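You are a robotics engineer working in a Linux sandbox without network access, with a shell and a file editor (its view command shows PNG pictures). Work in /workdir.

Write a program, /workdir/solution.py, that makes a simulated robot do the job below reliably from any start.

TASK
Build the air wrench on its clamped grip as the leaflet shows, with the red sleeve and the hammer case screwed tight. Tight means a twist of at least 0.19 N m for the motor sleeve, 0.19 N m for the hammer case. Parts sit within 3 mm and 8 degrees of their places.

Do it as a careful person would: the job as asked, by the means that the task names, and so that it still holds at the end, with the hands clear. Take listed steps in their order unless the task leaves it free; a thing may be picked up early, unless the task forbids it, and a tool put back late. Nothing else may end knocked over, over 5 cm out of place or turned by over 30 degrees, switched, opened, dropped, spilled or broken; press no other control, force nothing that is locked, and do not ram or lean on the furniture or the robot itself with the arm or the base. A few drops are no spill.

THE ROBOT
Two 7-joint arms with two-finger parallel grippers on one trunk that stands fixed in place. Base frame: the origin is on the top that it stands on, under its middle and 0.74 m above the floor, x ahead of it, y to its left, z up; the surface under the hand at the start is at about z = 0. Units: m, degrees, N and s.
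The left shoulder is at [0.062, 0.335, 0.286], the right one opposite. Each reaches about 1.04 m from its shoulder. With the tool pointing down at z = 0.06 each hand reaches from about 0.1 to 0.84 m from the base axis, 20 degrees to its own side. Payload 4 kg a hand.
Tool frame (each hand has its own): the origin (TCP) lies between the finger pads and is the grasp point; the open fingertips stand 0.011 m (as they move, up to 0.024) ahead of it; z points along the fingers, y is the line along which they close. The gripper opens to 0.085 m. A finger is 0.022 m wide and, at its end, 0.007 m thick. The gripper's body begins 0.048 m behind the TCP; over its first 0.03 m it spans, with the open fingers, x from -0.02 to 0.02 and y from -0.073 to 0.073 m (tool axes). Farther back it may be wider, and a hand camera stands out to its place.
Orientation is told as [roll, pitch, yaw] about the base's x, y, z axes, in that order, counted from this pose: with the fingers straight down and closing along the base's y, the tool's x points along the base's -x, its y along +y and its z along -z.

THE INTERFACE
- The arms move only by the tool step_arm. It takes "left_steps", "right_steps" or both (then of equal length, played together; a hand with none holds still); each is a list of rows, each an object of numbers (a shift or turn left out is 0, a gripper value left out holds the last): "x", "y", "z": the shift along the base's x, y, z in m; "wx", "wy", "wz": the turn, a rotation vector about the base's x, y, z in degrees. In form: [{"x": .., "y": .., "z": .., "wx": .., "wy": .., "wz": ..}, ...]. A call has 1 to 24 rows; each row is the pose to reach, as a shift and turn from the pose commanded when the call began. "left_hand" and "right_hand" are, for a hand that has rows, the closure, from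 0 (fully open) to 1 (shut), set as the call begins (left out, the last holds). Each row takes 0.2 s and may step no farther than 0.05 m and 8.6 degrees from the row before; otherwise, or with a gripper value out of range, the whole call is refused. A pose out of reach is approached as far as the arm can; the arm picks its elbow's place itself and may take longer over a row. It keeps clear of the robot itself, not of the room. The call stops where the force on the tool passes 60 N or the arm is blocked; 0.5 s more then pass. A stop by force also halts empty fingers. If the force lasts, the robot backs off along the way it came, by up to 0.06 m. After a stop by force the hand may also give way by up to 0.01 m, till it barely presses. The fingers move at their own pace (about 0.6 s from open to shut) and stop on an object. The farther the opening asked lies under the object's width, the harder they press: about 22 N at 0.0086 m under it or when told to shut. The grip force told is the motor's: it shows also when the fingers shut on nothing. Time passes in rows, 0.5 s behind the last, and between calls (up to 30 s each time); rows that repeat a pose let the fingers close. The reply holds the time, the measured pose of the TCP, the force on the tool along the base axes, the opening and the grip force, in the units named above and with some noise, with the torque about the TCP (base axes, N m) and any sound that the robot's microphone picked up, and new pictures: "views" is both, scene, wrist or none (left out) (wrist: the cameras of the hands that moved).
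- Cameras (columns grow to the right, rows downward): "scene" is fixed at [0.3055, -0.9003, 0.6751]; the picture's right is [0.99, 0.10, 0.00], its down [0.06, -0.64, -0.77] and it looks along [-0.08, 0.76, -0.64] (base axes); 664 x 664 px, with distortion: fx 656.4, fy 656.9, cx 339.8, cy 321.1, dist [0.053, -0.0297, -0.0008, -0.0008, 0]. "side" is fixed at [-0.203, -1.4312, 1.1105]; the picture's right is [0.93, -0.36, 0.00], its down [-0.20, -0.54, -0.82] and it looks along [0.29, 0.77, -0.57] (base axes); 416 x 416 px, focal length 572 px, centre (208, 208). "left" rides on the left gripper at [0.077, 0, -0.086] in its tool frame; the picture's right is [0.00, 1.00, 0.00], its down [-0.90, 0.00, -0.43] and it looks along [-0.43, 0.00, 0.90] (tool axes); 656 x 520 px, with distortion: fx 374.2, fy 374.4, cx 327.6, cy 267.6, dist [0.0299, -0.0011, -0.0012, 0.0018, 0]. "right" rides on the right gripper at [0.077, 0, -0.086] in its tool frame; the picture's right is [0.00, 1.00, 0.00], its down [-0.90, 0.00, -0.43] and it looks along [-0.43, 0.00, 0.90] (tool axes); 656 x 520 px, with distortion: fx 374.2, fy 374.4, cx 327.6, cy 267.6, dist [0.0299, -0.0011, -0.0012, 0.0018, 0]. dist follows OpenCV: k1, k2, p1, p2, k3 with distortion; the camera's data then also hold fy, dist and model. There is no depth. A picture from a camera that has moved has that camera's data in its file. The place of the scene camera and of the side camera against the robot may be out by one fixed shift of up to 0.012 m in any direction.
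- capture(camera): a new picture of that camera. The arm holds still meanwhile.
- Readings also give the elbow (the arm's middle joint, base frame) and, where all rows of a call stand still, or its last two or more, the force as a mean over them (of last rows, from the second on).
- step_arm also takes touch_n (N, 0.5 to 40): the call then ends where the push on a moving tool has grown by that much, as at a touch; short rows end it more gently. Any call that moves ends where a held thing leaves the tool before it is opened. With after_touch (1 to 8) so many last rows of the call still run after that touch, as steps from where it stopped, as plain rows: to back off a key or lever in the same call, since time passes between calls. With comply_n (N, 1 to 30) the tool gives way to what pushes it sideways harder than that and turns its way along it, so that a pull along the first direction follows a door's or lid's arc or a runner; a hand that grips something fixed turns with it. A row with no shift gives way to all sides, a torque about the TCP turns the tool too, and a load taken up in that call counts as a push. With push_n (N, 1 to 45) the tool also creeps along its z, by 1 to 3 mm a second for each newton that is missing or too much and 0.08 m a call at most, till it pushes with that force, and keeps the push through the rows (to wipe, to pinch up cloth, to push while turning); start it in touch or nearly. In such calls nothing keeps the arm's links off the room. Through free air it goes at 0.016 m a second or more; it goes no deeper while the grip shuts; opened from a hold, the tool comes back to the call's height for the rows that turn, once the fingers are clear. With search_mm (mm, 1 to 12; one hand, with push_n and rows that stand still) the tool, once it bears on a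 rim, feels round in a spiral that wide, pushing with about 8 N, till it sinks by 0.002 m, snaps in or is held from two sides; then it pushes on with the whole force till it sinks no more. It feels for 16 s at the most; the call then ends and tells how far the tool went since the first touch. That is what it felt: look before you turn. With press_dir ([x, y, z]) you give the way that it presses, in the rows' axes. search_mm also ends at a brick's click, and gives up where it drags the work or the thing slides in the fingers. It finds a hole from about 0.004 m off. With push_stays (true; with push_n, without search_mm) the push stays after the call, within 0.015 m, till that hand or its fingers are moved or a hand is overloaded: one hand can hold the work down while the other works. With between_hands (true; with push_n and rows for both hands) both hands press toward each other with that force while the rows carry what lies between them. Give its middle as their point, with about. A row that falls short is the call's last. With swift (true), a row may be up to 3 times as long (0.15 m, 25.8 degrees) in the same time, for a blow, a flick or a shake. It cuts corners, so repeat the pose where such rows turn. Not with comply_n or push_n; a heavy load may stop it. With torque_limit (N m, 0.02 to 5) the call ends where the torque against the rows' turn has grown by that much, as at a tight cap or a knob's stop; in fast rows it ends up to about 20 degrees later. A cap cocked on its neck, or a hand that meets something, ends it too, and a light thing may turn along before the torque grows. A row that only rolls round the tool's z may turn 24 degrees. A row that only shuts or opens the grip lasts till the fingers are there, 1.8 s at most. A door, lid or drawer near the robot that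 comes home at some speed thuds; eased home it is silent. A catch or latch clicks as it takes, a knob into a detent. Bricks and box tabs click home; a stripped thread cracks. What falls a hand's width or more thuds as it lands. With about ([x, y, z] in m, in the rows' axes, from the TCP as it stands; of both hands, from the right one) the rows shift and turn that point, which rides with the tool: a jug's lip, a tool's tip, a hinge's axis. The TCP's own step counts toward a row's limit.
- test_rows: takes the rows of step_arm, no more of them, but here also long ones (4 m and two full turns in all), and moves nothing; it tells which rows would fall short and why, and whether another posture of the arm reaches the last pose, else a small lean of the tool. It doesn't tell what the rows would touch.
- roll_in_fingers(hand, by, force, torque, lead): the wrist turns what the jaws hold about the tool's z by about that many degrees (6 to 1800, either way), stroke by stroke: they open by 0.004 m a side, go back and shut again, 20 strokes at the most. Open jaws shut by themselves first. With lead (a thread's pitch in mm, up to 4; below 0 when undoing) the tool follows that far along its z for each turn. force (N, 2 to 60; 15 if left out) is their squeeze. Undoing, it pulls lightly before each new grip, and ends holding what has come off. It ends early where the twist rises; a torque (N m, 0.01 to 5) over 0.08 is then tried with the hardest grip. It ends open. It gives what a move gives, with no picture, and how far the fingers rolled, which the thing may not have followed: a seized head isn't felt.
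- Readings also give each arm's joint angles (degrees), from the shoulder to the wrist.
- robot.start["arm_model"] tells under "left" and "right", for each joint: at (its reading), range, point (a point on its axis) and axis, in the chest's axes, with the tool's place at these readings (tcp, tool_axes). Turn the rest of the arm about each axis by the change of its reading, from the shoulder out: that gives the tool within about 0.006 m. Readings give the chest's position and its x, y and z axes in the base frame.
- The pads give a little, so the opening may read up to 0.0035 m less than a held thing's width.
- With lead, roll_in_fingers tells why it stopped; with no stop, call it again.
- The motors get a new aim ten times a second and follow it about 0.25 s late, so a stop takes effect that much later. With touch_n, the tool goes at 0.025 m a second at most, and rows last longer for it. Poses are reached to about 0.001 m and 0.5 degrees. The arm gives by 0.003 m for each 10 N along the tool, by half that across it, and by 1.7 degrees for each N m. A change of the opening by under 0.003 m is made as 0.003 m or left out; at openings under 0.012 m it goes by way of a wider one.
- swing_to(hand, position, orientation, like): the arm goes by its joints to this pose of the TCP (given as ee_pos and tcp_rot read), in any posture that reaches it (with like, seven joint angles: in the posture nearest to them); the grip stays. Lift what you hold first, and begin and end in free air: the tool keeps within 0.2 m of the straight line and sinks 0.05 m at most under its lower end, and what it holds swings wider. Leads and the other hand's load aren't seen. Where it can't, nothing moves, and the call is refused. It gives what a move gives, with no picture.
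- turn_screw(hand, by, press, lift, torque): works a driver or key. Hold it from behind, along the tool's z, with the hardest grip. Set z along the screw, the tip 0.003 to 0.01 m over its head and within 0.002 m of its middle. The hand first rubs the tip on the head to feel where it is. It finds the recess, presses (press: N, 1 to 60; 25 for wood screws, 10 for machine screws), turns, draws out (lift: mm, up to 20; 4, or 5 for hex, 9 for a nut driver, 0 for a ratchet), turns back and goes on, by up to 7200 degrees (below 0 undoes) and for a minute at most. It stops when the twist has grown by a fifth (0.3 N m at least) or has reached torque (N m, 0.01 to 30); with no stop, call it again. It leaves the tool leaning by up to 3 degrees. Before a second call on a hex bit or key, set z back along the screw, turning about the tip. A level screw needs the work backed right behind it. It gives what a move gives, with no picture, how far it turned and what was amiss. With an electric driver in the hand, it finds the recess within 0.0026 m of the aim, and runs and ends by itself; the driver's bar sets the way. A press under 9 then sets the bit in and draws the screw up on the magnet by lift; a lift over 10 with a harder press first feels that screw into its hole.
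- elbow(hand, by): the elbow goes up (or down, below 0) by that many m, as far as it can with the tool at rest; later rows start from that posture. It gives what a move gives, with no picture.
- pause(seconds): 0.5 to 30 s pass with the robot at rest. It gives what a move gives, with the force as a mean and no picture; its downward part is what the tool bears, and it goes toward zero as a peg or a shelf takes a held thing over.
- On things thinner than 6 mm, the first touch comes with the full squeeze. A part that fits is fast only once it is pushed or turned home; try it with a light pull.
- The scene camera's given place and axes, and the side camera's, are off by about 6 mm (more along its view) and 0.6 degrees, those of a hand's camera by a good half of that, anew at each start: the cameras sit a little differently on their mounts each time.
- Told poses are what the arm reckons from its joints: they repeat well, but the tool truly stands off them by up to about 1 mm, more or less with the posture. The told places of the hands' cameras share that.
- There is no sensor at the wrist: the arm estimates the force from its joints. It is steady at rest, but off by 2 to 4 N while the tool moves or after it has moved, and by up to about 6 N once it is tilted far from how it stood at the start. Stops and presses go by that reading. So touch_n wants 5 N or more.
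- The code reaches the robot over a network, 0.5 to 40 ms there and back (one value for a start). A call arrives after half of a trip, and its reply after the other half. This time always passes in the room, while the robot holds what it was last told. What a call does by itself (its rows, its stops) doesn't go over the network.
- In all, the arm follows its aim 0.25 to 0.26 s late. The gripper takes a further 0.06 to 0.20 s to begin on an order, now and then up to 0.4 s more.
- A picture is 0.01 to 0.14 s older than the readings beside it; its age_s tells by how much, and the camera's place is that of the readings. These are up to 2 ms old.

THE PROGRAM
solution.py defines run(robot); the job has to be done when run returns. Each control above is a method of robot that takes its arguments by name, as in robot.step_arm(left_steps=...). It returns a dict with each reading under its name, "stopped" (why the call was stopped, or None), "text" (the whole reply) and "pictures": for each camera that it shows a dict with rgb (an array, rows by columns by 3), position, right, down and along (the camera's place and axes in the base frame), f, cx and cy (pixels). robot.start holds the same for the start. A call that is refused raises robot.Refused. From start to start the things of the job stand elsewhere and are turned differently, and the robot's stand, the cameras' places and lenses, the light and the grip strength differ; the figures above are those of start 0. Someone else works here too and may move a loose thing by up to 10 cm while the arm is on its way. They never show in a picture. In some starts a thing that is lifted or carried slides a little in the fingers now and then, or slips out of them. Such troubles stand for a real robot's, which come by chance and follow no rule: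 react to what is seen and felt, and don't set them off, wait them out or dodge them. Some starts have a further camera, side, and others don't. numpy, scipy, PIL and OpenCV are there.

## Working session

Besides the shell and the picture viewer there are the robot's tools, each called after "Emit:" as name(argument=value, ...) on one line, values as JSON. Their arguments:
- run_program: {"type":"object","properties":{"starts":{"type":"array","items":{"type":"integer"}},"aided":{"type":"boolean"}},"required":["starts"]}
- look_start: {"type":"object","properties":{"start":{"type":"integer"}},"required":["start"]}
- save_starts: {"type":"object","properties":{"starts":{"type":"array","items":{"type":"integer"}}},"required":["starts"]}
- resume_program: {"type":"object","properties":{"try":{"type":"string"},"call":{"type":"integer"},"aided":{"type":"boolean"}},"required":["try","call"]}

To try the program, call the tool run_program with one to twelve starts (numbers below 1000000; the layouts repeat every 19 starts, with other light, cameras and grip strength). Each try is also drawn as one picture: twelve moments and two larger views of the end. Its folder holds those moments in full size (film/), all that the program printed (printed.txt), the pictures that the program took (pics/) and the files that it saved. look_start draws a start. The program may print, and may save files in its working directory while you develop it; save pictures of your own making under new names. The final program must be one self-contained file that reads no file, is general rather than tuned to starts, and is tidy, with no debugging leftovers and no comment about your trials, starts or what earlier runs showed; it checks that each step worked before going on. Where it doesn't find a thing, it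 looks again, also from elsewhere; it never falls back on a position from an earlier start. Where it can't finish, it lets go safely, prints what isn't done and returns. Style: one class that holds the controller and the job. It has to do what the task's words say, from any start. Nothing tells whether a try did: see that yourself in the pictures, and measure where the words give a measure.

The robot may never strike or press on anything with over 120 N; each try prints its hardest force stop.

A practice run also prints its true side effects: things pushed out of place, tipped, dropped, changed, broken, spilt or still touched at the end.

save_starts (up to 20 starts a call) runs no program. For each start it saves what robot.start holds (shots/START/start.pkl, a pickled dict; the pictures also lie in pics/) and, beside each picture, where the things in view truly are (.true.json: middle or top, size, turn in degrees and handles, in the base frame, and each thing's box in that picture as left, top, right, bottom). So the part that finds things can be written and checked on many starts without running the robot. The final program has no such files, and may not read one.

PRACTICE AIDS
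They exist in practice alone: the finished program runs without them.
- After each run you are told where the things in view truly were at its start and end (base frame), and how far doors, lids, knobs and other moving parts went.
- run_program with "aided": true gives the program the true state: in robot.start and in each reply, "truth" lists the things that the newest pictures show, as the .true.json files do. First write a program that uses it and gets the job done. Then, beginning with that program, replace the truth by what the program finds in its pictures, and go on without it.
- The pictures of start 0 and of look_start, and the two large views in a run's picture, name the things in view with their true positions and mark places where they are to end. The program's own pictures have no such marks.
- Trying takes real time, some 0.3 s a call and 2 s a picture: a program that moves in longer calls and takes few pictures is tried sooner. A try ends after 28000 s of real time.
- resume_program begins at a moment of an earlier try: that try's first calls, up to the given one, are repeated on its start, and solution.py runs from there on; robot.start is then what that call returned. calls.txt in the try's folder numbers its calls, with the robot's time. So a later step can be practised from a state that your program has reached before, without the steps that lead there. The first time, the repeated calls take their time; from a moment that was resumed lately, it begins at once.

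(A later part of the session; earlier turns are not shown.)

```bash
cd /workdir; cat src/30_vision.py src/32_find.py
```

```text
    # -------------------------------------------------------------- pictures

    def make_view(self, picture, hand, tool, width, balls=()):
        """A picture with its lens, the hand's pose, and a mask of what the robot doesn't cover."""
        view = record(hand=hand, tool=tool, width=width, edges=None, labels=None,
                      soft=cv2.GaussianBlur(np.ascontiguousarray(picture["rgb"]), (0, 0), 0.6),
                      focal=np.array([picture["f"], picture.get("fy", picture["f"])]),
                      centre=np.array([picture["cx"], picture["cy"]]),
                      dist=np.array(picture.get("dist", np.zeros(5))))
        view.free = np.ones(view.soft.shape[:2], np.uint8)
        for hull in finger_hulls(width):
            self.blank(view, view.free, apply(tool, hull))
        view.free = cv2.erode(view.free, np.ones((7, 7), np.uint8), borderValue=0)
        view.clear = view.free.copy()
        sphere = unit(np.array(list(product((-1, 0, 1), repeat=3))))
        camera = self.camera(view)
        for ball in balls:
            if (ball[:3] - camera[:3, 3]) @ camera[:3, 2] > 2 * ball[3]:
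                self.blank(view, view.clear, ball[:3] + 1.1 * ball[3] * sphere)
        return view

    def blank(self, view, mask, points):
        outline = self.project(view, points).clip(-3000, 3000).astype(np.int32)
        cv2.fillConvexPoly(mask, cv2.convexHull(outline), 0)

    @staticmethod
    def told_camera(picture):
        u, _, vt = np.linalg.svd(np.c_[picture["right"], picture["down"], picture["along"]])
        return frame(picture["position"], u @ vt)

    def camera(self, view):
        return view.tool @ self.mount[view.hand]

    def project(self, view, points):
        seen = apply(inv(self.camera(view)), points)
        depth = np.maximum(seen[..., 2], 1e-3)
        x, y = seen[..., 0] / depth, seen[..., 1] / depth
        k1, k2, p1, p2, k3 = view.dist
        r = np.minimum(x * x + y * y, 3)
        gain = 1 + r * (k1 + r * (k2 + r * k3))
        return np.stack([x * gain + 2 * p1 * x * y + p2 * (r + 2 * x * x),
                         y * gain + p1 * (r + 2 * y * y) + 2 * p2 * x * y], -1) * view.focal + view.centre

    def outline(self, view, body, T, screens=(), on_hand=False):
        """The edges of a body that a view shows: points, pixels and normals in the picture."""
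        eye = self.camera(view)[:3, 3]
        local_eye = apply(inv(T), eye)
        samples = np.vstack([body.edges] + [flanks(side, local_eye) for side in body.sides])
        samples = samples[~hidden(body.tubes, samples[:, :3], local_eye)]
        points = apply(T, samples[:, :3])
        uv = self.project(view, points)
        tangent = self.project(view, points + 1e-4 * samples[:, 3:] @ T[:3, :3].T) - uv
        keep = norm(tangent, axis=1) > 0.25 * np.median(norm(tangent, axis=1)) if len(uv) else []
        if len(uv) and not on_hand:
            keep &= sample(view.clear, uv[None], cv2.INTER_NEAREST)[0] > 0
        for other, place in screens:
            keep &= ~hidden(other.tubes, apply(inv(place), points), apply(inv(place), eye))
        return points[keep], uv[keep], unit(tangent[keep])[:, ::-1] * [1, -1]

    @staticmethod
    def find_edges(view, uv, normal, reach):
        """Offset (pixels) along each normal to the nearest clear edge, and how clear it is."""
        steps = np.arange(-reach - 1, reach + 1.01, 0.5)
        across = uv[:, None] + steps[None, :, None] * normal[:, None]
        aside = (normal[:, ::-1] * [1, -1])[:, None]
        profile = sum(sample(view.soft, across + k * aside).astype(np.float32) for k in (-1, 0, 1)) / 3
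        slope = norm(profile[:, 2:] - profile[:, :-2], axis=2)
        contrast = slope / (profile[:, 1:-1].mean(2) + 25)
        steps = steps[1:-1]
        peak = (slope[:, 1:-1] >= slope[:, 2:]) & (slope[:, 1:-1] > slope[:, :-2])
        merit = peak * np.sqrt(contrast[:, 1:-1]) * np.exp(-(steps[1:-1] / reach) ** 2)
        row, best = np.arange(len(uv)), merit.argmax(1) + 1
        a, b, c = (slope[row, best + k] for k in (-1, 0, 1))
        found = merit.max(1) > 0
        offset = steps[best] + 0.25 * (a - c) / np.minimum(a - 2 * b + c, -1e-6)
        return offset * found, np.clip(contrast[row, best] / 0.1 - 0.15, 0, 1) * found

    @staticmethod
    def edge_maps(view):
        """Edge strength in eight directions, less the local clutter."""
        if view.edges is None:
            dx, dy = (cv2.Sobel(view.soft, cv2.CV_32F, *order, scale=0.125) for order in ((1, 0), (0, 1)))
            level = view.soft.mean(2, dtype=np.float32) + 25
            maps = []
            for a in np.arange(8) * np.pi / 8:
                c, s = math.cos(a), math.sin(a)
                net = (norm(dx * c + dy * s, axis=2) - 0.8 * norm(dy * c - dx * s, axis=2)) / level
                strength = cv2.GaussianBlur(np.sqrt(np.clip(net / 0.16 - 0.08, 0, 1)), (0, 0), 0.7)
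                maps.append(((strength - 0.7 * cv2.blur(strength, (13, 13))) * 127).astype(np.int8))
            view.edges = np.array(maps)
        return view.edges

    def edge_votes(self, view, uv, normal):
        """Summed edge strength for an outline at many trial places (uv: trials x points x 2)."""
        maps = self.edge_maps(view)
        way = np.round(np.arctan2(normal[:, 1], normal[:, 0]) / np.pi * 8).astype(int) % 8
        column = np.round(uv[..., 0]).astype(int).clip(0, maps.shape[2] - 1)
        row = np.round(uv[..., 1]).astype(int).clip(0, maps.shape[1] - 1)
        return maps[way, row, column].sum(-1) / 127

    def best_shift(self, view, body, T, span):
        """The shift in the picture (pixels) that lays a body's outline or light face best."""
        steps = np.arange(-span, span + 1)
        shifts = np.stack(np.meshgrid(steps, steps), -1).reshape(-1, 1, 2)
        if hasattr(body, "light"):
            level = np.log(view.soft.mean(2, dtype=np.float32) + 5)
            light, dark = (sample(level, self.project(view, apply(T, spots)) + shifts)
                           for spots in (body.light, body.dark))
            votes = light.mean(1) - dark.mean(1) - light.std(1)
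        else:
            _, uv, normal = self.outline(view, body, T)
            votes = self.edge_votes(view, uv + shifts, normal)
        return shifts[votes.argmax(), 0]

    def edge_rows(self, view, body, T, reach, screens=(), span=0, on_hand=False):
        """Linearised edge offsets by a twist of the body (base axes) and of the camera's mount."""
        points, uv, normal = self.outline(view, body, T, screens, on_hand)
        if len(uv) < 4:
            return np.zeros((0, 6)), np.zeros((0, 6)), np.zeros(0), np.zeros(0)
        shift = self.best_shift(view, body, T, span) if span else np.zeros(2)
        offset, weight = self.find_edges(view, uv + shift, normal, reach)
        camera = self.camera(view)
        seen = apply(inv(camera), points)
        gain = normal * view.focal / seen[:, 2:]
        gain = np.c_[gain, -(gain * seen[:, :2]).sum(1) / seen[:, 2]]
        world = gain @ camera[:3, :3].T
        by_body = np.c_[world, np.cross(points - T[:3, 3], world) * np.pi / 180]
        by_mount = -np.c_[gain, np.cross(seen, gain) * np.pi / 180]
        return by_body, by_mount, offset + normal @ shift, weight

    def fit_mount(self, hand, views, grip):
        """Fits the camera's mount to its own finger pads and to the grip seen at several rolls."""
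        spread = np.r_[0.01, 0.01, 0.003, 0.2, 0.2, 5, [0.004] * 3, [0.5] * 3, [0.0001] * 3 * len(views)]
        state = np.zeros(len(spread))
        rounds = [(reach, span, 0.0) for reach, span in ((3, 50), (2, 10), (2, 4), (2, 0), (2, 0))]
        rounds += [(reach, span, 0.2) for reach, span in ((3, 22), (3, 5), (3, 0), (2, 0), (2, 0),
                                                          (1.5, 0), (1.5, 0), (1.5, 0))]
        for reach, span, trust in rounds:
            blocks = []
            for k, view in enumerate(views):
                for pad in PADS:
                    _, by_mount, offset, weight = self.edge_rows(
                        view, pad, view.tool, reach, span=0 if trust else span, on_hand=True)
                    J = np.zeros((len(offset), len(state)))
                    J[:, 6:12] = by_mount
                    blocks.append((J, offset, weight))
                if trust:
                    own = slice(12 + 3 * k, 15 + 3 * k)
                    by_body, by_mount, offset, weight = self.edge_rows(
                        view, GRIP, shifted(grip, (state * spread)[own]), reach, span=span)
                    J = np.zeros((len(offset), len(state)))
                    J[:, :6], J[:, 6:12], J[:, own] = by_body, by_mount, by_body[:, :3]
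                    blocks.append((J, offset, weight * trust))
            J, offset, weight = (np.concatenate(column) for column in zip(*blocks))
            step = robust_step(J * spread, offset, weight, state, 0.3 * reach + 0.5 * span)
            state += step
            grip = twisted(grip, (step * spread)[:6])
            self.mount[hand] = self.mount[hand] @ twisted(np.eye(4), (step * spread)[6:12])
        return grip, np.median(abs(offset[weight > 0.05]))

    def fit(self, body, T, views, spread, reaches=(3, 2, 2, 1.5, 1.5), axes=np.eye(3), screens=()):
        """Moves a body till its edges lie on those of the pictures; spread bounds the six freedoms."""
        basis = np.kron(np.eye(2), axes) * spread
        state = np.zeros(6)
        for reach in reaches:
            rows = [self.edge_rows(view, body, T, reach, screens) for view in views]
            J, _, offset, weight = (np.concatenate(column) for column in zip(*rows))
            step = robust_step(J @ basis, offset, weight, state, 0.3 * reach)
            state += step
            T = twisted(T, basis @ step)
        match = weight * np.exp(-(offset - J @ basis @ step) ** 2)
        return T, match.sum() / (len(match) + 3)

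    def align(self, body, T, views, span, pitch, screens=()):
        """Tries the body on a grid of level shifts; the best place and its score."""
        steps = np.arange(-round(span / pitch), round(span / pitch) + 1) * pitch
        shifts = np.stack(np.meshgrid(steps, steps, 0), -1).reshape(-1, 3)
        votes, count = np.zeros(len(shifts)), 10
        for view in views:
            points, uv, normal = self.outline(view, body, T, screens)
            if len(uv):
                middle = points.mean(0)
                moved = self.project(view, middle + shifts) - self.project(view, middle)
                votes += self.edge_votes(view, uv + moved[:, None], normal)
                count += len(uv)
        return shifted(T, shifts[votes.argmax()]), votes.max() / count

    def score(self, body, T, views, screens=()):
        """How well the pictures' edges bear out a body at this pose."""
        return self.align(body, T, views, 0, 1, screens)[1]

    # ------------------------------------------------------- finding things

    @staticmethod
    def labels(view):
        """The material of each pixel, judged against the bench's own colour in this picture."""
        if view.labels is None:
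            level = np.log(view.soft.astype(np.float32) + 4)
            colour = level[..., ::2] - level[..., 1:2]
            some = colour[::4, ::4][view.clear[::4, ::4] > 0]
            green = -some.sum(1)
            bench = np.median(some[green >= np.percentile(green, 75)], 0)
            for _ in range(5):
                distance = norm(some - bench, axis=1)
                bench = np.median(some[distance <= max(0.08, distance.min())], 0)
            red, blue = (colour - bench).transpose(2, 0, 1)
            view.labels = np.argmin([(red - a) ** 2 + (blue - b) ** 2 for a, b in MATERIALS.values()],
                                    0).astype(np.uint8)
        return view.labels

    def material(self, view, names):
        return np.array([name in names for name in MATERIALS], np.uint8)[self.labels(view)]

    def from_above(self, view, images, z):
        """Pictures laid onto the map of the bench, as if all they show were at this height."""
        rows, columns = ((np.arange(n // 8) * 8 + 3.5) * CELL for n in MAP_SHAPE)
        grid = np.stack(np.broadcast_arrays(rows[:, None] + MAP_ORIGIN[0], columns + MAP_ORIGIN[1], z), -1)
        uv = cv2.resize(self.project(view, grid).clip(-2000, 2000).astype(np.float32), MAP_SHAPE[::-1])
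        return [sample(image.astype(np.float32), uv) for image in images]

    def coverage(self, views, names, z):
        """On the map: the share of the views that show these materials there, and how many views."""
        shown, seen = sum(
            np.array(self.from_above(view, [self.material(view, names) & view.clear, view.clear], z))
            for view in views)
        return shown / (seen + 0.1), seen

    @staticmethod
    def stencils(sort, way):
        """For each heading: weights on the map's cells, for the part's patch and against its border."""
        reach = math.ceil((norm(apply(way.T, sort.skin)[:, :2], axis=1).max() + 0.008) / CELL)
        radius = np.hypot(*np.mgrid[-reach:reach + 1, -reach:reach + 1]) * CELL / MM
        if way.ring:
            outer, inner = way.ring
            patch = (radius <= outer) & (radius >= inner)
            border = (radius > outer + 2) & (radius < outer + 7) | (radius < inner - 3)
            yield 0, patch / patch.sum() - 0.8 * border / border.sum()
            return
        for heading in range(0, 360, 15):
            patch = np.zeros(radius.shape, np.uint8)
            cells = np.round(apply(spin(heading) @ way.T, sort.skin * [0.85, 0.85, 1]) / CELL).astype(int)
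            patch[cells[:, 0] + reach, cells[:, 1] + reach] = 1
            border = grown(patch, 0.008) - grown(patch, 0.002)
            yield heading, patch / patch.sum() - 0.6 * border / border.sum()

    def patches(self, views, sort, way, floor, allowed, count):
        """Poses on a floor at which a part's coloured patch stands out, the likeliest first."""
        share = self.coverage(views, way.material.split(), floor + way.level)[0].astype(np.float32)
        merit, headings = np.zeros(MAP_SHAPE, np.float32), np.zeros(MAP_SHAPE)
        for heading, stencil in self.stencils(sort, way):
            match = cv2.filter2D(share, -1, stencil) * allowed
            headings[match > merit] = heading
            merit = np.maximum(merit, match)
        found = []
        while len(found) < count and merit.max() > 0.2:
            cell = np.unravel_index(merit.argmax(), merit.shape)
            spot = frame([*(MAP_ORIGIN + np.array(cell) * CELL), floor])
            found.append(record(sort=sort, T=spot @ spin(headings[cell]) @ way.T, merit=merit[cell],
                                failures=[], laid_out=False))
            cv2.circle(merit, (int(cell[1]), int(cell[0])), len(stencil) // 2, 0, -1)
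        return found

    def views_of(self, views, point):
        """The three nearest views that show a point."""
        showing = [view for view in views
                   if sample(view.clear, self.project(view, point)[None, None], cv2.INTER_NEAREST)[0, 0]]
        return sorted(showing, key=lambda view: norm(self.camera(view)[:3, 3] - point))[:3]

    def screens_for(self, part):
        """What may hide a part: the work, and the rack that a vane stands in."""
        screens = self.stack("left")
        if part.sort is VANE and part.T[2, 2] > 0.98 and self.wood[cells_of(part.T[:3, 3])]:
            screens.append((record(tubes=[tube(100, -10, 20)]), frame([*part.T[:2, 3], 0])))
        return screens

    def settle(self, part, views, span, turns, loose=False):
        """Fits a part's place and heading, and if loose its height and lean; the pose and its score."""
        sort, screens = part.sort, self.screens_for(part)
        trials = [self.align(sort, turned(part.T, turn(Z, degrees), middle_of(part)), views, span,
                             max(span / 12, 0.4 * MM), screens) for degrees in turns]
        spread = [0.003, 0.003, 0.002 * loose, 5 * loose, 5 * loose, 5 * (len(turns) > 1)]
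        T, _ = self.fit(sort, max(trials, key=lambda trial: trial[1])[0], views, spread, screens=screens)
        return T, self.score(sort, T, views, screens)

    @staticmethod
    def turns_for(part, within):
        """The turns about the vertical to try for a part whose heading is known within so many degrees."""
        if not upright(part):
            turns = np.arange(0, 360, 4 if part.sort.height > 0.035 else 9)
            return turns[abs(wrap(turns, 180)) <= within]
        turns = np.unique(np.arange(-9, 9) * part.sort.period / 18)
        return turns[abs(turns) <= within]

    def floors(self, sort, way, everywhere):
        """The levels on which a part may rest, each with its area of the map."""
        work = relief(apply(self.grip["left"], GRIP.skin))
        bench = (self.bench, (self.room == 0) & (work == 0))
        if sort is VANE and way.ring:
            return [(self.bench + 0.003, self.wood)] + [bench] * everywhere
        if way in sort.leanings:
            bench = (self.bench, (self.room < 0.03) & (work < 0.02))
        return [bench] + [(self.bench + 0.02, self.wood), (self.bench + 0.007, (work > 0) & (work < 0.009))] * everywhere

    def candidates(self, sort, ways, within, views, area, count, everywhere):
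        found = []
        for way in ways:
            for floor, allowed in self.floors(sort, way, everywhere):
                for part in self.patches(views, sort, way, floor, area * allowed, count) if (area * allowed).any() else []:
                    showing = self.views_of(views, middle_of(part))
                    if len(showing) > everywhere:
                        loose = way in sort.leanings
                        span = 0.006 + 0.1 * sort.height * (not way.ring)
                        part.T, score = self.settle(part, showing, span, self.turns_for(part, 90 if way.ring else within), loose)
                        part.score = score - 0.05 * loose
                        found.append(part)
        return found

    def find_grip(self, views):
        """The grip's pose, from its blue plate and then from its edges."""
        blue = (self.coverage(views, ["blue"], 0.007)[0] > 0.5).astype(np.uint8)
        best = (None, 0.12)
        for blob in cv2.findContours(grown(blue, 0.006), cv2.RETR_EXTERNAL, cv2.CHAIN_APPROX_SIMPLE)[0]:
            box = cv2.boxPoints(cv2.minAreaRect(blob))[:, ::-1] * CELL + MAP_ORIGIN
            short, long = sorted((box[1] - box[0], box[2] - box[1]), key=norm)
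            if norm(short) > 0.07 and 0.13 < norm(long) < 0.3:
                for end, degrees in product((0, 180), range(-6, 7)):
                    T = frame([*box.mean(0), 0.001]) @ spin(bearing_of(long) + end) @ frame([-0.052, 0, 0])
                    trial = self.align(GRIP, T @ spin(degrees), self.views_of(views, T[:3, 3]), 0.02, 0.001)
                    best = max(best, trial, key=lambda pair: pair[1])
        return best[0]

    def map_room(self, views):
        """Heights of all that isn't a part of the job: racks, walls, and bulky or unseen things."""
        share, seen = self.coverage(views, ["bench"], 0.005)
        taken = share * seen < 0.5
        taken[grown(relief(apply(self.grip["left"], GRIP.skin)) > 0, 0.012) > 0] = False
        for points in map(points_of, self.parts):
            taken[grown(relief(points) > 0, 0.012 + 0.25 * points[:, 2].max()) > 0] = False
        wood = opened(self.coverage(views, ["wood"], 0.02)[0] > 0.5, 0.002)
        self.wood = opened(1 - opened(1 - wood, 0.014), 0.012)
        for part in self.parts:
            if part.sort is BRONZE:
                self.wood[around(middle_of(part), 0.029) > 0] = 0
        self.wood = opened(self.wood, 0.01)
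        large = grown(opened(taken, 0.05), 0.03) & taken
        bulky = large | grown(opened(self.wood, 0.036), 0.004)
        wall = opened(self.coverage(views, ["wall"], 0.0)[0] > 0.5, 0.012) & bulky
        slope = 1.8 * CELL * cv2.distanceTransform(large, cv2.DIST_L2, 3)
        self.room = np.max([0.012 * (opened(taken, 0.002) & grown(self.wood, 0.02)), 0.021 * self.wood,
                            bulky * np.minimum(0.08 + slope, 0.3), wall]
                           + [around(ball, ball[3]) * (ball[2] + ball[3]) for ball in STAND], 0).astype(np.float32)

    def wanted(self):
        """The sorts that are still to be built in and whose place isn't known."""
        sorts = [step.sort for step in self.steps if not step.done]
        for part in self.parts + [self.held] * bool(self.held):
            if part.sort in sorts:
                sorts.remove(part.sort)
        return sorts

    def admit(self, found, least):
        """Adds those candidates to the parts that are wanted, well borne out, and not in another's place."""
        for part in sorted(found, key=lambda part: -part.score - 0.3 * part.merit):
            refuted = sum(phantom.sort is part.sort and norm(middle_of(phantom) - middle_of(part)) < 0.004
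                          and abs(phantom.T[:3, 2] @ part.T[:3, 2]) > 0.98 for phantom in self.phantoms) > 1
            if (part.sort in self.wanted() and part.score > least and part.merit > 0.3 and not refuted
                    and not any(overlap(part, other) for other in self.parts)):
                self.parts.append(part)
                if self.trail is not None: self.log("  FOUND", part.sort.name, part.score, part.merit, middle_of(part) / MM, math.degrees(math.acos(np.clip(part.T[2, 2], -1, 1))))  #D

    def find_parts(self, views, area, tumbled=False):
        """Looks for the wanted sorts in an area: as they usually rest, or in every way if they may have tumbled."""
        area = area * (grown(self.room, 0.012) < 0.05)
        for sort in KINDS:
            found = []
            rounds = [(sort.usual, 12, 0.26), (sort.usual, 90, 0.19)]
            if tumbled:
                rounds = [(sort.ways, 90, 0.33), (sort.leanings, 20 if sort.height > 2 * sort.radius else 90, 0.22)]
            for ways, within, least in rounds:
                if sort in self.wanted():
                    free = area * (relief(np.vstack([np.zeros((1, 3)), *map(points_of, self.parts)])) == 0)
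                    spare = 1 if sort.radius > 0.015 or tumbled else 4
                    found += self.candidates(sort, ways, within, views, free, self.wanted().count(sort) + spare, tumbled)
                    self.admit(found, least)
```

```bash
cd /workdir; cat src/40_plan.py
```

```text
    # ------------------------------------------------------------- planning

    def stack(self, hand):
        """The grip and what is built on it, as this hand sees their places."""
        grip = self.grip[hand]
        return [(GRIP, grip)] + [(step.sort, grip @ step.seat) for step in self.steps if step.done]

    def heights(self, without=None, work=None):
        """The map of heights, without one part; work stands in for the grip and what is built on it."""
        if work is None:
            work = self.stack("left") if self.grip else []
        points = [points_of(part) for part in self.parts if part is not without]
        return np.maximum(self.room, relief(np.vstack([np.zeros((1, 3))] + points + [apply(T, b.skin) for b, T in work])))

    @staticmethod
    def obstacles(heights, floor=0.0):
        """The heights over a floor, with growing margins (mm) around them."""
        heights = heights * (heights > floor + 0.003)
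        maps = {margin: grown(heights, margin * MM) for margin in (0, 2, 5, 10, 18)}
        return record(maps=maps, coarse=cv2.dilate(maps[18], np.ones((41, 41), np.uint8)), floor=floor)

    @staticmethod
    def leaning(degrees):
        """The cost of a tool that leans so far."""
        return np.where(degrees < 56, degrees / 15 + (degrees / 55) ** 4, np.inf)

    def crowding(self, tools, fingers, obstacles):
        """How far each pose leans and how little room it leaves, coming from above; infinite where there is none."""
        lean = np.degrees(np.arccos(np.clip(-tools[:, 2, 2], -1, 1)))
        skew = abs(tools[:, 2, 1])
        cost = np.where(skew < 0.52, self.leaning(lean) - 0.8 * tools[:, 2, 0] + 8 * skew, np.inf)
        for points, penalties in ((fingers, {0: np.inf, 2: 3, 5: 1.5, 10: 0.4}), (HAND_SKIN, {5: np.inf, 10: 2, 18: 0.7})):
            live = np.flatnonzero(np.isfinite(cost))
            placed = apply(tools[live], points)
            cells = cells_of(placed)
            for margin, penalty in penalties.items():
                under = obstacles.maps[margin][cells]
                least = np.where((under > 0) | (points is HAND_SKIN), under + 0.6 * margin * MM, obstacles.floor - 0.001)
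                cost[live[(placed[..., 2] < least).any(1)]] += penalty
        return cost

    def strain(self, hand, tools, cost, obstacles):
        """Adds how hard the arm reaches each pose, and one above it; infinite where it can't."""
        idle = other_than(hand)
        idle = self.links(idle, self.postures(idle, self.rest[idle][None])[0])[0]
        cost = cost.copy()
        for height in (0.1, 0):
            live = np.isfinite(cost)
            if live.any():
                joints, spare = self.postures(hand, shifted(tools[live], Z * height))
                links = self.links(hand, joints)
                apart = norm(links[:, :, None] - idle, axis=3).min((1, 2))
                low = (links[:, :10, 2] - 0.05 < obstacles.coarse[cells_of(links[:, :10])]).any(1)
                cost[live] += np.where((spare < 4) | (apart < 0.12) | low, np.inf, abs(joints[:, 6]) / 600
                                       + np.maximum(0, 25 - spare) / 25 + np.maximum(0, 0.18 - apart) * 40)
        return cost

    @staticmethod
    def way_out(tools):
        """The steepest direction in which the jaws come off a part."""
        return unit(Z - tools[..., :3, 1] * tools[..., 2:3, 1])

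    def tools_for(self, part, T, grip, chosen, floor):
        """Tool poses for some grasps of a hold, with the fingertips over the floor; and which of them grip well."""
        tip = fingertip(grip.width)
        tools = T @ frame(grip.centre, grip.R[chosen])
        along = np.clip(grip.grasps[chosen, 2] * MM + np.clip(tools[:, 2, 0] / 0.7, -1, 1) * 0.006, -0.0085, 0.0085)
        tools = tools @ frame(np.c_[along, 0 * along, 0 * along + grip.depth - tip])
        lowest = (tools[:, 2, 3] + tip * tools[:, 2, 2] - 0.011 * abs(tools[:, 2, 0])
                  - (grip.width / 2 + 0.014) * abs(tools[:, 2, 1]))
        out = self.way_out(tools)
        tools = shifted(tools, out * (np.maximum(0, floor + 0.0008 - lowest) / out[:, 2].clip(0.1))[:, None])
        centre = apply(inv(tools), apply(T, grip.centre)[None])[:, 0]
        bite = np.minimum(tip - centre[:, 2], 0.011 - abs(centre[:, 0]))
        body = np.vstack([finger_skin(grip.width + 0.006, grip.width)[::2], HAND_SKIN[HAND_SKIN[:, 2] > -0.065]])
        fouls = inside(part.sort.tubes, apply(inv(T) @ tools, body)).any(1)
        return tools, (bite > -0.0005) & ~fouls

    def picks(self, part, obstacles, holds, penalty):
        """The ways to take a part, the easiest first; penalty tells the extra cost of each pitch."""
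        sort, found = part.sort, []
        poses = [part.T] + [part.T @ frame(Z * sort.height, turn(Y, 180))] * sort.reversible
        for T, grip in product(poses, holds):
            extra = penalty(abs(grip.grasps[:, 1])) + abs(grip.grasps[:, 2]) / 6
            chosen = np.flatnonzero(np.isfinite(extra) & (T[2, :3] @ grip.R[..., 2].T < -0.54)
                                    & (abs(T[2, :3] @ grip.R[..., 1].T) < 0.52))
            if not len(chosen):
                continue
            tools, sound = self.tools_for(part, T, grip, chosen, points_of(part)[:, 2].min())
            openings = np.clip(grip.width + np.array([0.013, 0.008, 0.0045]), 0.013, 0.085)
            costs = np.array([self.crowding(tools, finger_skin(opening, grip.width), obstacles) + tightness
                              for opening, tightness in zip(openings, (0, 0.8, 2))])
            overhang = norm((apply(T, grip.centre) - middle_of(part))[:2]) / 0.008
            base = np.where(sound, costs.min(0) + extra[chosen] + overhang, np.inf)
            for hand in HANDS:
                cost = self.strain(hand, tools, base, obstacles) + 0.2 * (hand in self.parked)
                for failed_hand, R in part.failures:
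                    cost += 4 * (failed_hand == hand) * (np.einsum("nij,ij->n", tools[:, :3, :3], R) > 2.8)
                found += [record(hand=hand, T=inv(tools[k]) @ T, offset=inv(part.T) @ tools[k], hold=grip,
                                 grasp=grip.grasps[chosen[k]], opening=openings[costs[:, k].argmin()],
                                 cost=cost[k], target=None) for k in np.flatnonzero(np.isfinite(cost))]
        return sorted(found, key=lambda pick: pick.cost)

    def best_seat(self, held, step, obstacles):
        """Of the turns in which a held part may go in, the easiest: its cost and the turn."""
        turns = spin(np.arange(0, 360, step.sort.period or 10))
        local = shifted(step.seat, Z * (step.free - step.seat[2, 3])) @ turns @ inv(held.T)
        across = np.degrees(np.arccos(np.clip(abs(local[:, 0, 1]), 0, 1)))
        fits = (across < step.across + 3) & (norm(local[:, :2, 3], axis=1) >= step.outside)
        tools = self.grip[held.hand] @ local
        width = held.hold.width
        cost = self.crowding(tools, finger_skin(width + 0.008, width), obstacles) + across / 30 * (step.across < 90)
        cost = self.strain(held.hand, tools, np.where(fits, cost, np.inf), obstacles)
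        return cost.min(), turns[cost.argmin()]

    def direct_pick(self, part, step, scene):
        """The easiest pick from which the part can go straight in, if there is one."""
        seats, best = {}, record(cost=np.inf)
        for pick in self.picks(part, scene.bench, step.sort.holds[:1],
                               lambda pitch: np.where(np.isin(pitch, step.pitches), 0, np.inf)):
            if pick.cost < best.cost and not (step.lead and pick.grasp[2]):
                key = pick.hand, pick.grasp[0] % (step.sort.period or 10), *pick.grasp[1:]
                if key not in seats:
                    seats[key] = self.best_seat(pick, step, scene.grip)[0]
                pick.cost += seats[key]
                best = min(best, pick, key=lambda option: option.cost)
        return best if np.isfinite(best.cost) else None

    def free_places(self, held, sort, way, obstacles):
        """Poses in which a held part can be set down on the open bench, the easiest first."""
        hand, width = held.hand, held.hold.width
        room = cv2.distanceTransform((obstacles.maps[0] == 0).astype(np.uint8), cv2.DIST_L2, 3) * CELL
        spots = np.mgrid[0.12:0.56:0.02, -0.46:0.47:0.02].reshape(2, -1).T
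        room = room[cells_of(spots)] - norm(apply(way.T, sort.skin)[:, :2], axis=1).max()
        reach, to_work = (norm(spots - point[:2], axis=1) for point in (self.arm[hand].shoulder, self.grip[hand][:, 3]))
        merit = 30 * np.minimum(room, 0.07) - 6 * np.maximum(abs(reach - 0.42), 0.08) - 3 * abs(to_work - 0.17)
        merit[(room < 0.012) | (to_work < 0.11)] = -np.inf
        rolled = way.T @ spin(np.arange(0, 360, 360 if way.ring else 5 if sort.rolls else 180))
        skews = abs((rolled @ inv(held.T))[:, 2, 1])
        rolled = rolled[skews < skews.min() + 0.02]
        poses, merits = [], []
        while len(merits) < 8 and np.isfinite(merit.max()):
            spot = spots[merit.argmax()]
            poses.append(np.vstack([frame([*spot, self.bench]) @ spin(yaw) @ rolled for yaw in range(0, 360, 20)]))
            merits.append(np.full(len(poses[-1]), merit.max()))
            merit[norm(spots - spot, axis=1) < 0.07] = -np.inf
        if not poses:
            return []
        poses = np.vstack(poses)
        tools = poses @ inv(held.T)
        cost = self.crowding(tools, finger_skin(min(0.085, width + 0.008), width), obstacles) - np.concatenate(merits)
        cost = self.strain(hand, tools, cost, obstacles)
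        return [record(sort=sort, T=poses[k], failures=[], laid_out=True) for k in np.argsort(cost) if np.isfinite(cost[k])]

    @staticmethod
    def stations(sort):
        """The ways in which a part is set down, from the nearest to its seat to the farthest."""
        return [min(ways, key=lambda way: way.tilt) for tilt in (0, 90, 180)
                for ways in [[way for way in sort.ways if abs(way.tilt - tilt) < 30]] if ways]

    def transfer(self, part, way, scene, sequel):
        """A pick that takes a part to rest in this way on the open bench, where its sequel is easiest."""
        tried = set()
        for pick in self.picks(part, scene.bench, part.sort.holds, lambda pitch: self.leaning(abs(pitch - way.tilt))):
            key = pick.hand, pick.hold.identity, pick.grasp[1]
            if len(tried) < 8 and key not in tried:
                tried.add(key)
                least = np.inf
                for rank, target in enumerate(self.free_places(pick, part.sort, way, scene.open)[:40:5]):
                    following = sequel(target) if least > 3 + 0.3 * rank else None
                    if following and following.cost + 0.3 * rank < least:
                        least, pick.target = following.cost + 0.3 * rank, target
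                if pick.target:
                    return pick
        return None

    def plan(self, part, step, scene, stops):
        """A pick after which the part goes in with so many stops on the bench; its target is the first stop."""
        if not stops:
            return self.direct_pick(part, step, scene)
        later = record(bench=scene.open, open=scene.open, grip=scene.grip)
        return self.transfer(part, self.stations(part.sort)[stops - 1], scene,
                             lambda target: self.plan(target, step, later, stops - 1))

    def scene_for(self, part):
        heights = self.heights(part)
        return record(bench=self.obstacles(heights, points_of(part)[:, 2].min()), open=self.obstacles(heights, self.bench),
                      grip=self.obstacles(self.heights(part, self.stack("left")[:1]) * self.off_axis()))

    def off_axis(self):
        """The map's cells that the work doesn't cover."""
        return 1 - around(self.grip["left"][:3, 3], 0.033)

    def best_plan(self, part, step):
        """The plan with the fewest stops, unless one more stop is much easier."""
        scene, best = self.scene_for(part), None
        for stops in range(len(self.stations(part.sort)) + 1):
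            if best and (best.cost < 9 + 3 * stops or part.laid_out and len(part.failures) < 2):
                break
            pick = self.plan(part, step, scene, stops)
            if pick:
                pick.cost += 3 * stops
                best = pick if not best or pick.cost < best.cost else best
        return best

    def clearing(self, part):
        """A pick that takes a part out of the way, if there is one."""
        scene = self.scene_for(part)
        picks = (self.transfer(part, way, scene, lambda _: record(cost=0)) for way in self.stations(part.sort))
        return next(filter(None, picks), None)
```

```bash
cd /workdir; cat src/50_job.py
```

```text
    # ------------------------------------------------------- getting to know

    def survey(self):
        """Pictures of the whole bench, by one hand after the other."""
        views = []
        for hand in sorted(HANDS, key=lambda hand: abs(self.aim[hand][1, 3])):
            self.park(hand)
        for hand, (outer, inner) in (("left", (0.26, 0.03)), ("right", (-0.42, -0.2))):
            for x, y, pitch in ((0.51, outer, -20), (0.51, inner, -20), (0.34, inner, 0), (0.34, outer, 0)):
                self.travel(hand, self.station(x, y, pitch=pitch), 0.085 if self.width(hand) < 0.08 else None)
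                views.append(self.look(hand))
        return views

    def calibrate(self, hand, grip):
        """Looks at the grip from three rolls of the hand, to fit both its place and the camera's mount."""
        outward = bearing_of(grip[:3, 3] - self.arm[hand].shoulder) + 180
        views = []
        for roll in (-110, 0, 110):
            self.travel(hand, frame(grip[:3, 3] + [0, 0, 0.14], turn(Z, outward + roll) @ DOWN))
            views.append(self.look(hand))
        grip, residual = self.fit_mount(hand, views, grip)
        self.log("calibrated", hand, grip[:3, 3] / MM, rotvec(grip[:3, :3]), residual)  #D
        if residual > 1.0:
            raise InterruptedError(f"the {hand} camera can't make out the grip")
        self.grip[hand] = frame(grip[:3, 3]) @ spin(bearing_of(grip[:3, 0]))

    def take_stock(self, views):
        self.parts = []
        self.map_room(views)
        self.room[self.room < 0.03] = 0
        self.find_parts(views, around(self.grip["left"][:3, 3], 0.62))
        self.map_room(views)
        places = [y for y in (0.5, 0.44, 0.38, 0.32) if (self.room * around([0.3, y], 0.17)).max() < 0.95]
        self.rest["left"] = self.station(0.4, max(places, default=0.26))
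        self.parked.discard("left")
        self.log("stock", [sort.name for sort in self.wanted()])  #D

    def get_ready(self):
        views = self.survey()
        grip = self.find_grip(views)
        if grip is None:
            raise InterruptedError("the grip is not to be seen")
        self.grip = {hand: grip for hand in HANDS}
        self.take_stock(views)
        for hand in ("right", "left"):
            self.calibrate(hand, grip)
        self.take_stock(views)
        return True

    def look_around(self, spot):
        """Views of a spot on the bench from two or three sides."""
        yaws, leans = np.array(list(product(range(0, 360, 20), (0, 15, 30, -15)))).T
        tools = frame([*spot[:2], 0], turn(Z, yaws) @ turn(Y, leans) @ DOWN) @ frame([0, 0, -0.2])
        obstacles = self.obstacles(self.heights() + 0.02)
        cost = self.crowding(tools, finger_skin(0.085, 0.085), obstacles)
        costs = {hand: self.strain(hand, tools, cost, obstacles) + 0.5 * (hand in self.parked) for hand in HANDS}
        hand = min(HANDS, key=lambda hand: np.sort(costs[hand])[:24].clip(None, 9).sum())
        cost, eyes, views = costs[hand], (tools @ self.mount[hand])[:, :3, 3], []
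        while len(views) < 3 and np.isfinite(cost.min()):
            best = cost.argmin()
            cost[norm(eyes - eyes[best], axis=1) < 0.09] = np.inf
            self.travel(hand, tools[best], 0.085 if self.width(hand) < 0.08 else None)
            views.append(self.look(hand))
        return views

    def seek(self, needed):
        """Looks for what is missing where it was last, and for a needed sort on all of the bench."""
        start = self.grip["left"][:3, 3] if self.trail is None else self.trail
        spots = np.mgrid[0.14:0.7:0.17, -0.6:0.61:0.17].reshape(2, -1).T
        spots = sorted(spots[self.room[cells_of(spots)] < 0.2], key=lambda spot: norm(spot - start[:2]))
        for spot in [start] + spots:
            self.log("SEEK", [sort.name for sort in self.wanted()], np.array(spot) / MM)  #D
            views = self.look_around(spot)
            if views:
                self.verify(views)
                self.find_parts(views, around(spot, 0.19), tumbled=True)
            if needed not in self.wanted() or any(part.sort is needed for part in self.parts):
                break
        self.trail = None

    def verify(self, views):
        """Strikes off the parts that these views show not to be where they were."""
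        for part in list(self.parts):
            middle = middle_of(part)
            others = [(p.sort, p.T) for p in self.parts if p is not part] + self.stack("left")
            showing = [view for view in self.views_of(views, middle)
                       if not any(hidden(body.tubes, apply(inv(T), [middle]), apply(inv(T), self.camera(view)[:3, 3]))[0]
                                  for body, T in others)]
            if len(showing) > 1:
                T, score = self.settle(part, showing, 0.002, self.turns_for(part, 4))
                if score < 0.15:
                    self.log("  GONE", part.sort.name, score, middle / MM)  #D
                    self.parts.remove(part)

    # -------------------------------------------------------------- picking

    def refresh(self, hand, part):
        """Measures a part again from close by."""
        view = self.look(hand)
        T, score = self.settle(part, [view], 0.004, self.turns_for(part, 10))
        if score < 0.3 and part.sort.period and upright(part):
            T, score = max((T, score), self.settle(part, [view], 0.004, self.turns_for(part, 90)), key=lambda pair: pair[1])
        self.log("  seen", part.sort.name, score, (T[:3, 3] - part.T[:3, 3]) / MM, rotvec(T[:3, :3] @ part.T[:3, :3].T))  #D
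        if score < 0.17:
            self.parts.remove(part)
            self.phantoms.append(part)
            self.trail = middle_of(part)
            raise InterruptedError(f"the {part.sort.name} is not where it was")
        twist, part.T = rotvec(T[:3, :3] @ part.T[:3, :3].T), T
        if norm(twist) > 15:
            raise InterruptedError(f"the {part.sort.name} is turned")

    def take(self, part, pick):
        """Closes in on a part, grips it and lifts it."""
        hand, sort, width = pick.hand, part.sort, pick.hold.width
        tool = part.T @ pick.offset
        out = self.way_out(tool)
        tips = apply(tool, finger_skin(pick.opening, width))
        above = (points_of(part) @ out).max() - (tips @ out).min() + 0.004
        grazes = tips[:, 2].min() < points_of(part)[:, 2].min() + 0.0015
        part.failures.append((hand, tool[:3, :3]))
        self.travel(hand, shifted(tool, out * above + Z * 0.022), pick.opening)
        self.refresh(hand, part)
        tool = part.T @ pick.offset
        self.move(hand, shifted(tool, out * above), 0.01)
        self.trim(hand, shifted(tool, out * above), 0.0006)
        touched = self.nudge(hand, -out * (above - 0.003 * grazes), stride=0.005, touch_n=10)
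        if grazes and not touched and self.nudge(hand, -out * 0.006, stride=0.001, touch_n=7):
            self.nudge(hand, out * 0.0005)
        self.log("  at", (self.pose(hand)[:3, 3] - tool[:3, 3]) / MM, grazes, touched)  #D
        if (self.pose(hand)[:3, 3] - tool[:3, 3]) @ out > 0.003:
            self.trail = middle_of(part)
            raise InterruptedError(f"the fingers met something at the {sort.name}")
        self.nudge(hand, 0, opening=0)
        slack = inv(self.pose(hand)) @ tool
        T = frame(slack[:3, 3] * [1, 0, 1], turn(Y, rotvec(slack[:3, :3])[1])) @ pick.T
        self.log("  shut", self.width(hand) / MM, slack[:3, 3] / MM, np.array(self.state[hand + "_ft_force"]))  #D
        self.parts.remove(part)
        self.held = record(hand=hand, sort=sort, T=T, hold=pick.hold, width=width)
        if abs(self.width(hand) - width) > 0.0025:
            self.phantoms.append(part)
        self.check_hold()
        if self.nudge(hand, Z * 0.03, stride=0.005, touch_n=20):
            self.phantoms.append(part)
            self.nudge(hand, Z * (tool[2, 3] - self.aim[hand][2, 3]))
            self.let_go()
            self.trail = middle_of(part)
            raise InterruptedError(f"the {sort.name} doesn't come up")

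    def let_go(self):
        held, self.held = self.held, None
        self.nudge(held.hand, 0, opening=max(0.013, held.width + 0.008))

    def measure_held(self, view):
        """Finds out whether the part has slid or pivoted in the fingers."""
        held, sort = self.held, self.held.sort
        if not sort.sides:
            return
        T, axes = view.tool @ held.T, view.tool[:3, :3]
        pivot, roll = apply(T, held.hold.centre), 1 if sort.period else 0
        best = self.fit(sort, T, [view], [0.0004, 0.0002, 0.0004, 0.1, 0.7, roll], axes=axes)[0]
        least = self.score(sort, best, [view]) + 0.05
        self.log("  held", least - 0.05)  #D
        down = unit(-Z + axes[:, 1] * axes[2, 1])
        for slide, degrees in product((0, 0.002, 0.004, 0.007), (0, -5, 5, -10, 10, -16, 16)):
            trial = shifted(turned(T, turn(axes[:, 1], degrees), pivot), down * slide)
            trial = self.fit(sort, trial, [view], [0.0005, 0.0002, 0.0015, 0.1, 3, roll], (3, 2, 1.5), axes)[0]
            score = self.score(sort, trial, [view]) - 0.002 * abs(degrees)
            if score > least:
                least, held.T = score, inv(view.tool) @ trial
                best = trial  #D
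        if least > self.score(sort, best, [view]) - 0.04 and not np.allclose(view.tool @ held.T, T): self.log("  SLID", least, axes.T @ (apply(best, held.hold.centre) - pivot) / MM, axes.T @ rotvec(best[:3, :3] @ T[:3, :3].T))  #D

    def set_down(self, target):
        hand = self.held.hand
        self.travel(hand, shifted(target.T @ inv(self.held.T), Z * 0.035))
        self.measure_held(self.look(hand))
        tool = target.T @ inv(self.held.T)
        self.move(hand, shifted(tool, Z * 0.01), 0.01)
        touched = self.nudge(hand, -Z * 0.016, stride=0.0015, touch_n=7)
        self.log("  down", touched, (self.pose(hand)[:3, 3] - tool[:3, 3]) / MM, np.array(self.state[hand + "_ft_force"]))  #D
        self.let_go()
        self.parts.append(target)
        self.nudge(hand, Z * (points_of(target)[:, 2].max() + 0.005), stride=0.012)

    def put_away(self):
        """Sets what the hand holds down on the open bench."""
        held, obstacles = self.held, self.obstacles(self.heights(), self.bench)
        for way in self.stations(held.sort):
            for target in self.free_places(held, held.sort, way, obstacles)[:1]:
                self.set_down(target)
                return
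        raise RuntimeError(f"there is no place for the {held.sort.name}")

    def choose(self, step):
        """The part to take next and how: one for this step, or else one that is in its way."""
        if self.trail is not None or not any(part.sort is step.sort for part in self.parts):
            self.seek(step.sort)
        parts = [part for part in self.parts if part.sort is step.sort]
        if not parts:
            raise RuntimeError(f"the {step.sort.name} is nowhere to be seen")
        options = [(part, pick) for part in parts for pick in [self.best_plan(part, step)] if pick]
        if options:
            return min(options, key=lambda option: option[1].cost)
        places = np.array([*map(middle_of, parts), self.grip["left"][:3, 3]])[:, :2]
        nearness = [(norm(middle_of(part)[:2] - places, axis=1).min(), part) for part in self.parts if part not in parts]
        for distance, part in sorted(nearness, key=lambda pair: pair[0]):
            pick = distance < 0.16 and self.clearing(part)
            if pick:
                return part, pick
        self.parts.remove(parts[0])
        self.phantoms.append(parts[0])
        self.trail = middle_of(parts[0])
        raise InterruptedError(f"the {step.sort.name} can't be reached")

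    def make_room(self):
        """Moves off a part that the growing work would shut in; whether there is none left."""
        grip = self.grip["left"]
        for part in self.parts:
            if norm((middle_of(part) - grip[:3, 3])[:2]) < 0.1 + part.sort.radius and not part.laid_out:
                last = max(k for k, step in enumerate(self.steps) if step.sort is part.sort)
                work = [(GRIP, grip)] + [(step.sort, grip @ step.seat) for step in self.steps[:last]]
                picks = self.picks(part, self.obstacles(self.heights(part, work), self.bench), part.sort.holds[:1], np.zeros_like)
                pick = (not picks or picks[0].cost > 3) and self.clearing(part)
                if pick:
                    self.carry_out(part, pick, None)
                    return False
        return True

    # ------------------------------------------------------------- building

    def level(self):
        """How high the held part stands in the grip's frame."""
        return (inv(self.grip[self.held.hand]) @ self.pose(self.held.hand) @ self.held.T)[2, 3]

    def sight(self, view, step):
        """Measures the part that the next one goes into; how far it stands from where it was taken to be."""
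        host, grip = step.host, self.grip[view.hand]
        body, T = (host.sort, grip @ host.seat) if host else (GRIP, grip)
        screens = [pair for pair in self.stack(view.hand) if not np.allclose(pair[1], T)]
        screens.append((self.held.sort, view.tool @ self.held.T))
        found, match = self.fit(body, T, [view], [0.001, 0.001, 0, 0, 0, 3 * step.rides], screens=screens)
        self.log("  sight", match, (found[:3, 3] - T[:3, 3]) / MM, rotvec(found[:3, :3] @ T[:3, :3].T))  #D
        if match < 0.25:
            return np.zeros(3)
        if step.rides:
            for other in self.steps:
                if other is host or other.rides and other.host is host:
                    other.seat = spin(rotvec(found[:3, :3] @ T[:3, :3].T)[2]) @ other.seat
        return found[:3, 3] - T[:3, 3]

    def feel(self, hand):
        """Presses down and feels round for the way in."""
        self.state = self.robot.step_arm(**{hand + "_steps": [{"z": 0.0}] * 3}, push_n=10, search_mm=2.5,
                                         press_dir=[0, 0, -1])
        self.aim[hand] = self.pose(hand)
        self.log("  search", self.level() / MM, self.state["stopped"], self.state["text"][-100:])  #D
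        self.check_hold()

    def feed(self, step, seat):
        """Lowers the held part into its place, feeling for the way where it meets an edge; whether it got there."""
        hand = self.held.hand
        tool = shifted(seat, Z * (step.entry - step.seat[2, 3])) @ inv(self.held.T)
        self.move(hand, shifted(tool, Z * 0.006), 0.008)
        self.trim(hand, tool, 0.0003)
        for twist in (0, 0, 4, -8) if step.sort.period else (0, 0, 0):
            if twist:
                self.move(hand, shifted(turned(self.aim[hand], turn(Z, twist), seat[:3, 3]), Z * 0.002))
            touched = self.nudge(hand, -Z * (self.level() - step.free + 0.004 * step.bears), stride=0.003, touch_n=8)
            self.log("  in", touched, self.level() / MM, "want", step.free / MM, (self.pose(hand)[:2, 3] - tool[:2, 3]) / MM, np.array(self.state[hand + "_ft_force"]))  #D
            if self.level() > step.free + 0.0025:
                self.look(hand)  #D
                self.feel(hand)
            if self.level() < step.free + 0.0025:
                if not step.bears and self.level() < step.free - 0.001:
                    self.nudge(hand, Z * (step.free - self.level()), stride=0.003)
                return True
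        return False

    def screw(self, step):
        """Screws the held part down; whether the twist rose to a good deal more than is asked."""
        hand, self.held = self.held.hand, None
        for _ in range(4):
            self.state = self.robot.roll_in_fingers(hand=hand, by=1800, force=15, torque=TIGHT, lead=step.lead)
            self.aim[hand] = self.pose(hand)
            self.log("  screw", self.pose(hand)[2, 3] / MM, self.state["stopped"], self.state["text"][-150:].replace("\n", " "))  #D
            if "torque asked for" in (self.state["stopped"] or ""):
                return True
        return False

    def proud(self, hand, step):
        """How far a part that was let go stands over its seat, as the camera shows it; None if it isn't seen."""
        view, seat = self.look(hand), self.grip[hand] @ step.seat
        rises = np.arange(-2, 32) * MM
        scores = np.array([self.align(step.sort, shifted(seat, Z * rise), [view], 0.0008, 0.0004, self.stack(hand))[1]
                           for rise in rises])
        seated = scores[:5].max()
        self.log("  check", seated, rises[scores[:5].argmax()] / MM, "else", scores[6:].max(), rises[6 + scores[6:].argmax()] / MM)  #D
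        if scores.max() > seated + 0.08 and scores.max() > 0.2:
            return rises[scores.argmax()]
        return 0.0 if seated > 0.12 else None

    def press(self, hand, step, rise):
        """Presses a part home with the fingertips; how far its top then stands over where it belongs."""
        sort, grip = step.sort, self.grip[hand]
        opening = max(0.0, sort.holds[0].width - 0.011)
        top = (grip @ step.seat)[2, 3] + sort.height + fingertip(opening)
        tool = self.aim[hand]
        self.move(hand, frame([*tool[:2, 3], top + rise + 0.015], tool[:3, :3]), 0.01, opening)
        self.nudge(hand, -Z * (rise + 0.018), stride=0.002, touch_n=8)
        excess = self.pose(hand)[2, 3] - top
        self.log("  PRESS", rise / MM, excess / MM)  #D
        self.nudge(hand, Z * 0.04, stride=0.012)
        return excess

    def insert(self, step):
        """Builds the held part in, and sees that it sits."""
        held, hand, sort = self.held, self.held.hand, step.sort
        obstacles = self.obstacles(self.heights(None, self.stack("left")[:1]) * self.off_axis())
        symmetry = self.best_seat(held, step, obstacles)[1]
        for _ in range(2):
            hover = shifted(self.grip[hand] @ step.seat @ symmetry, Z * (step.entry + 0.025 - step.seat[2, 3]))
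            self.travel(hand, hover @ inv(held.T))
            view = self.look(hand)
            self.measure_held(view)
            offset = self.sight(view, step)
            if self.feed(step, shifted(self.grip[hand] @ step.seat @ symmetry, offset)):
                break
            self.nudge(hand, Z * (step.entry + 0.025 - self.level()), stride=0.004)
        else:
            raise InterruptedError(f"the {sort.name} doesn't go in")
        if not step.lead:
            self.let_go()
        elif not self.screw(step):
            raise RuntimeError(f"the {sort.name} doesn't come tight")
        top = (self.grip[hand] @ step.seat)[2, 3] + sort.height
        self.nudge(hand, Z * max(0.02, top + 0.06 - self.aim[hand][2, 3]), stride=0.012)
        self.nudge(hand, 0, opening=max(0.05, self.width(hand)))
        rise = self.proud(hand, step)
        if rise and step.pitches == (0,) and not step.lead:
            self.press(hand, step, rise)
        step.done = True

    def carry_out(self, part, pick, step):
        self.log("PICK", part.sort.name, math.degrees(math.acos(np.clip(part.T[2, 2], -1, 1))), middle_of(part) / MM, pick.hand, pick.hold.width / MM, pick.grasp, pick.cost, pick.opening / MM, pick.target and middle_of(pick.target) / MM)  #D
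        self.take(part, pick)
        if pick.target:
            self.set_down(pick.target)
        else:
            self.insert(step)

    def advance(self, step):
        """One pick towards a step; whether the step is done."""
        self.carry_out(*self.choose(step), step)
        return step.done

    def recover(self):
        """After a mishap: the hand goes up, and puts down what it still holds."""
        for hand in HANDS:
            if hand not in self.parked:
                holds = self.held and self.held.hand == hand
                if not holds and self.width(hand) < 0.08:
                    self.robot.step_arm(**{hand + "_steps": [{"z": 0.0}], hand + "_hand": max(0.0, 0.85 - self.width(hand) / 0.085)})
                self.nudge(hand, Z * 0.04, stride=0.01)
        if self.held:
            self.put_away()

    def persist(self, action, attempts):
        """Repeats an action, recovering from each mishap, till it tells that it is done."""
        mishap = None
        for _ in range(attempts):
            try:
                if mishap:
                    self.recover()
                    mishap = None
                if action():
                    return
            except InterruptedError as trouble:
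                mishap = trouble
                self.log("MISHAP", mishap)  #D
                print("Trying again:", mishap)
        raise RuntimeError(str(mishap or "no attempt led anywhere"))

    def withdraw(self):
        for hand in sorted(HANDS, key=lambda hand: hand in self.parked):
            self.park(hand)
        return True

    def build(self):
        try:
            self.persist(self.get_ready, 3)
            self.persist(self.make_room, 12)
            for step in self.steps:
                self.persist(lambda: self.advance(step), 16)
        except RuntimeError as reason:
            self.log("FAILED", reason)  #D
            print(f"Gave up: {reason}. Not built in:", ", ".join(step.sort.name for step in self.steps if not step.done))
        try:
            self.persist(lambda: self.put_away() if self.held else self.withdraw(), 4)
        except RuntimeError as reason:
            print("The hands are not clear:", reason)


def run(robot):
    Builder(robot).build()
```

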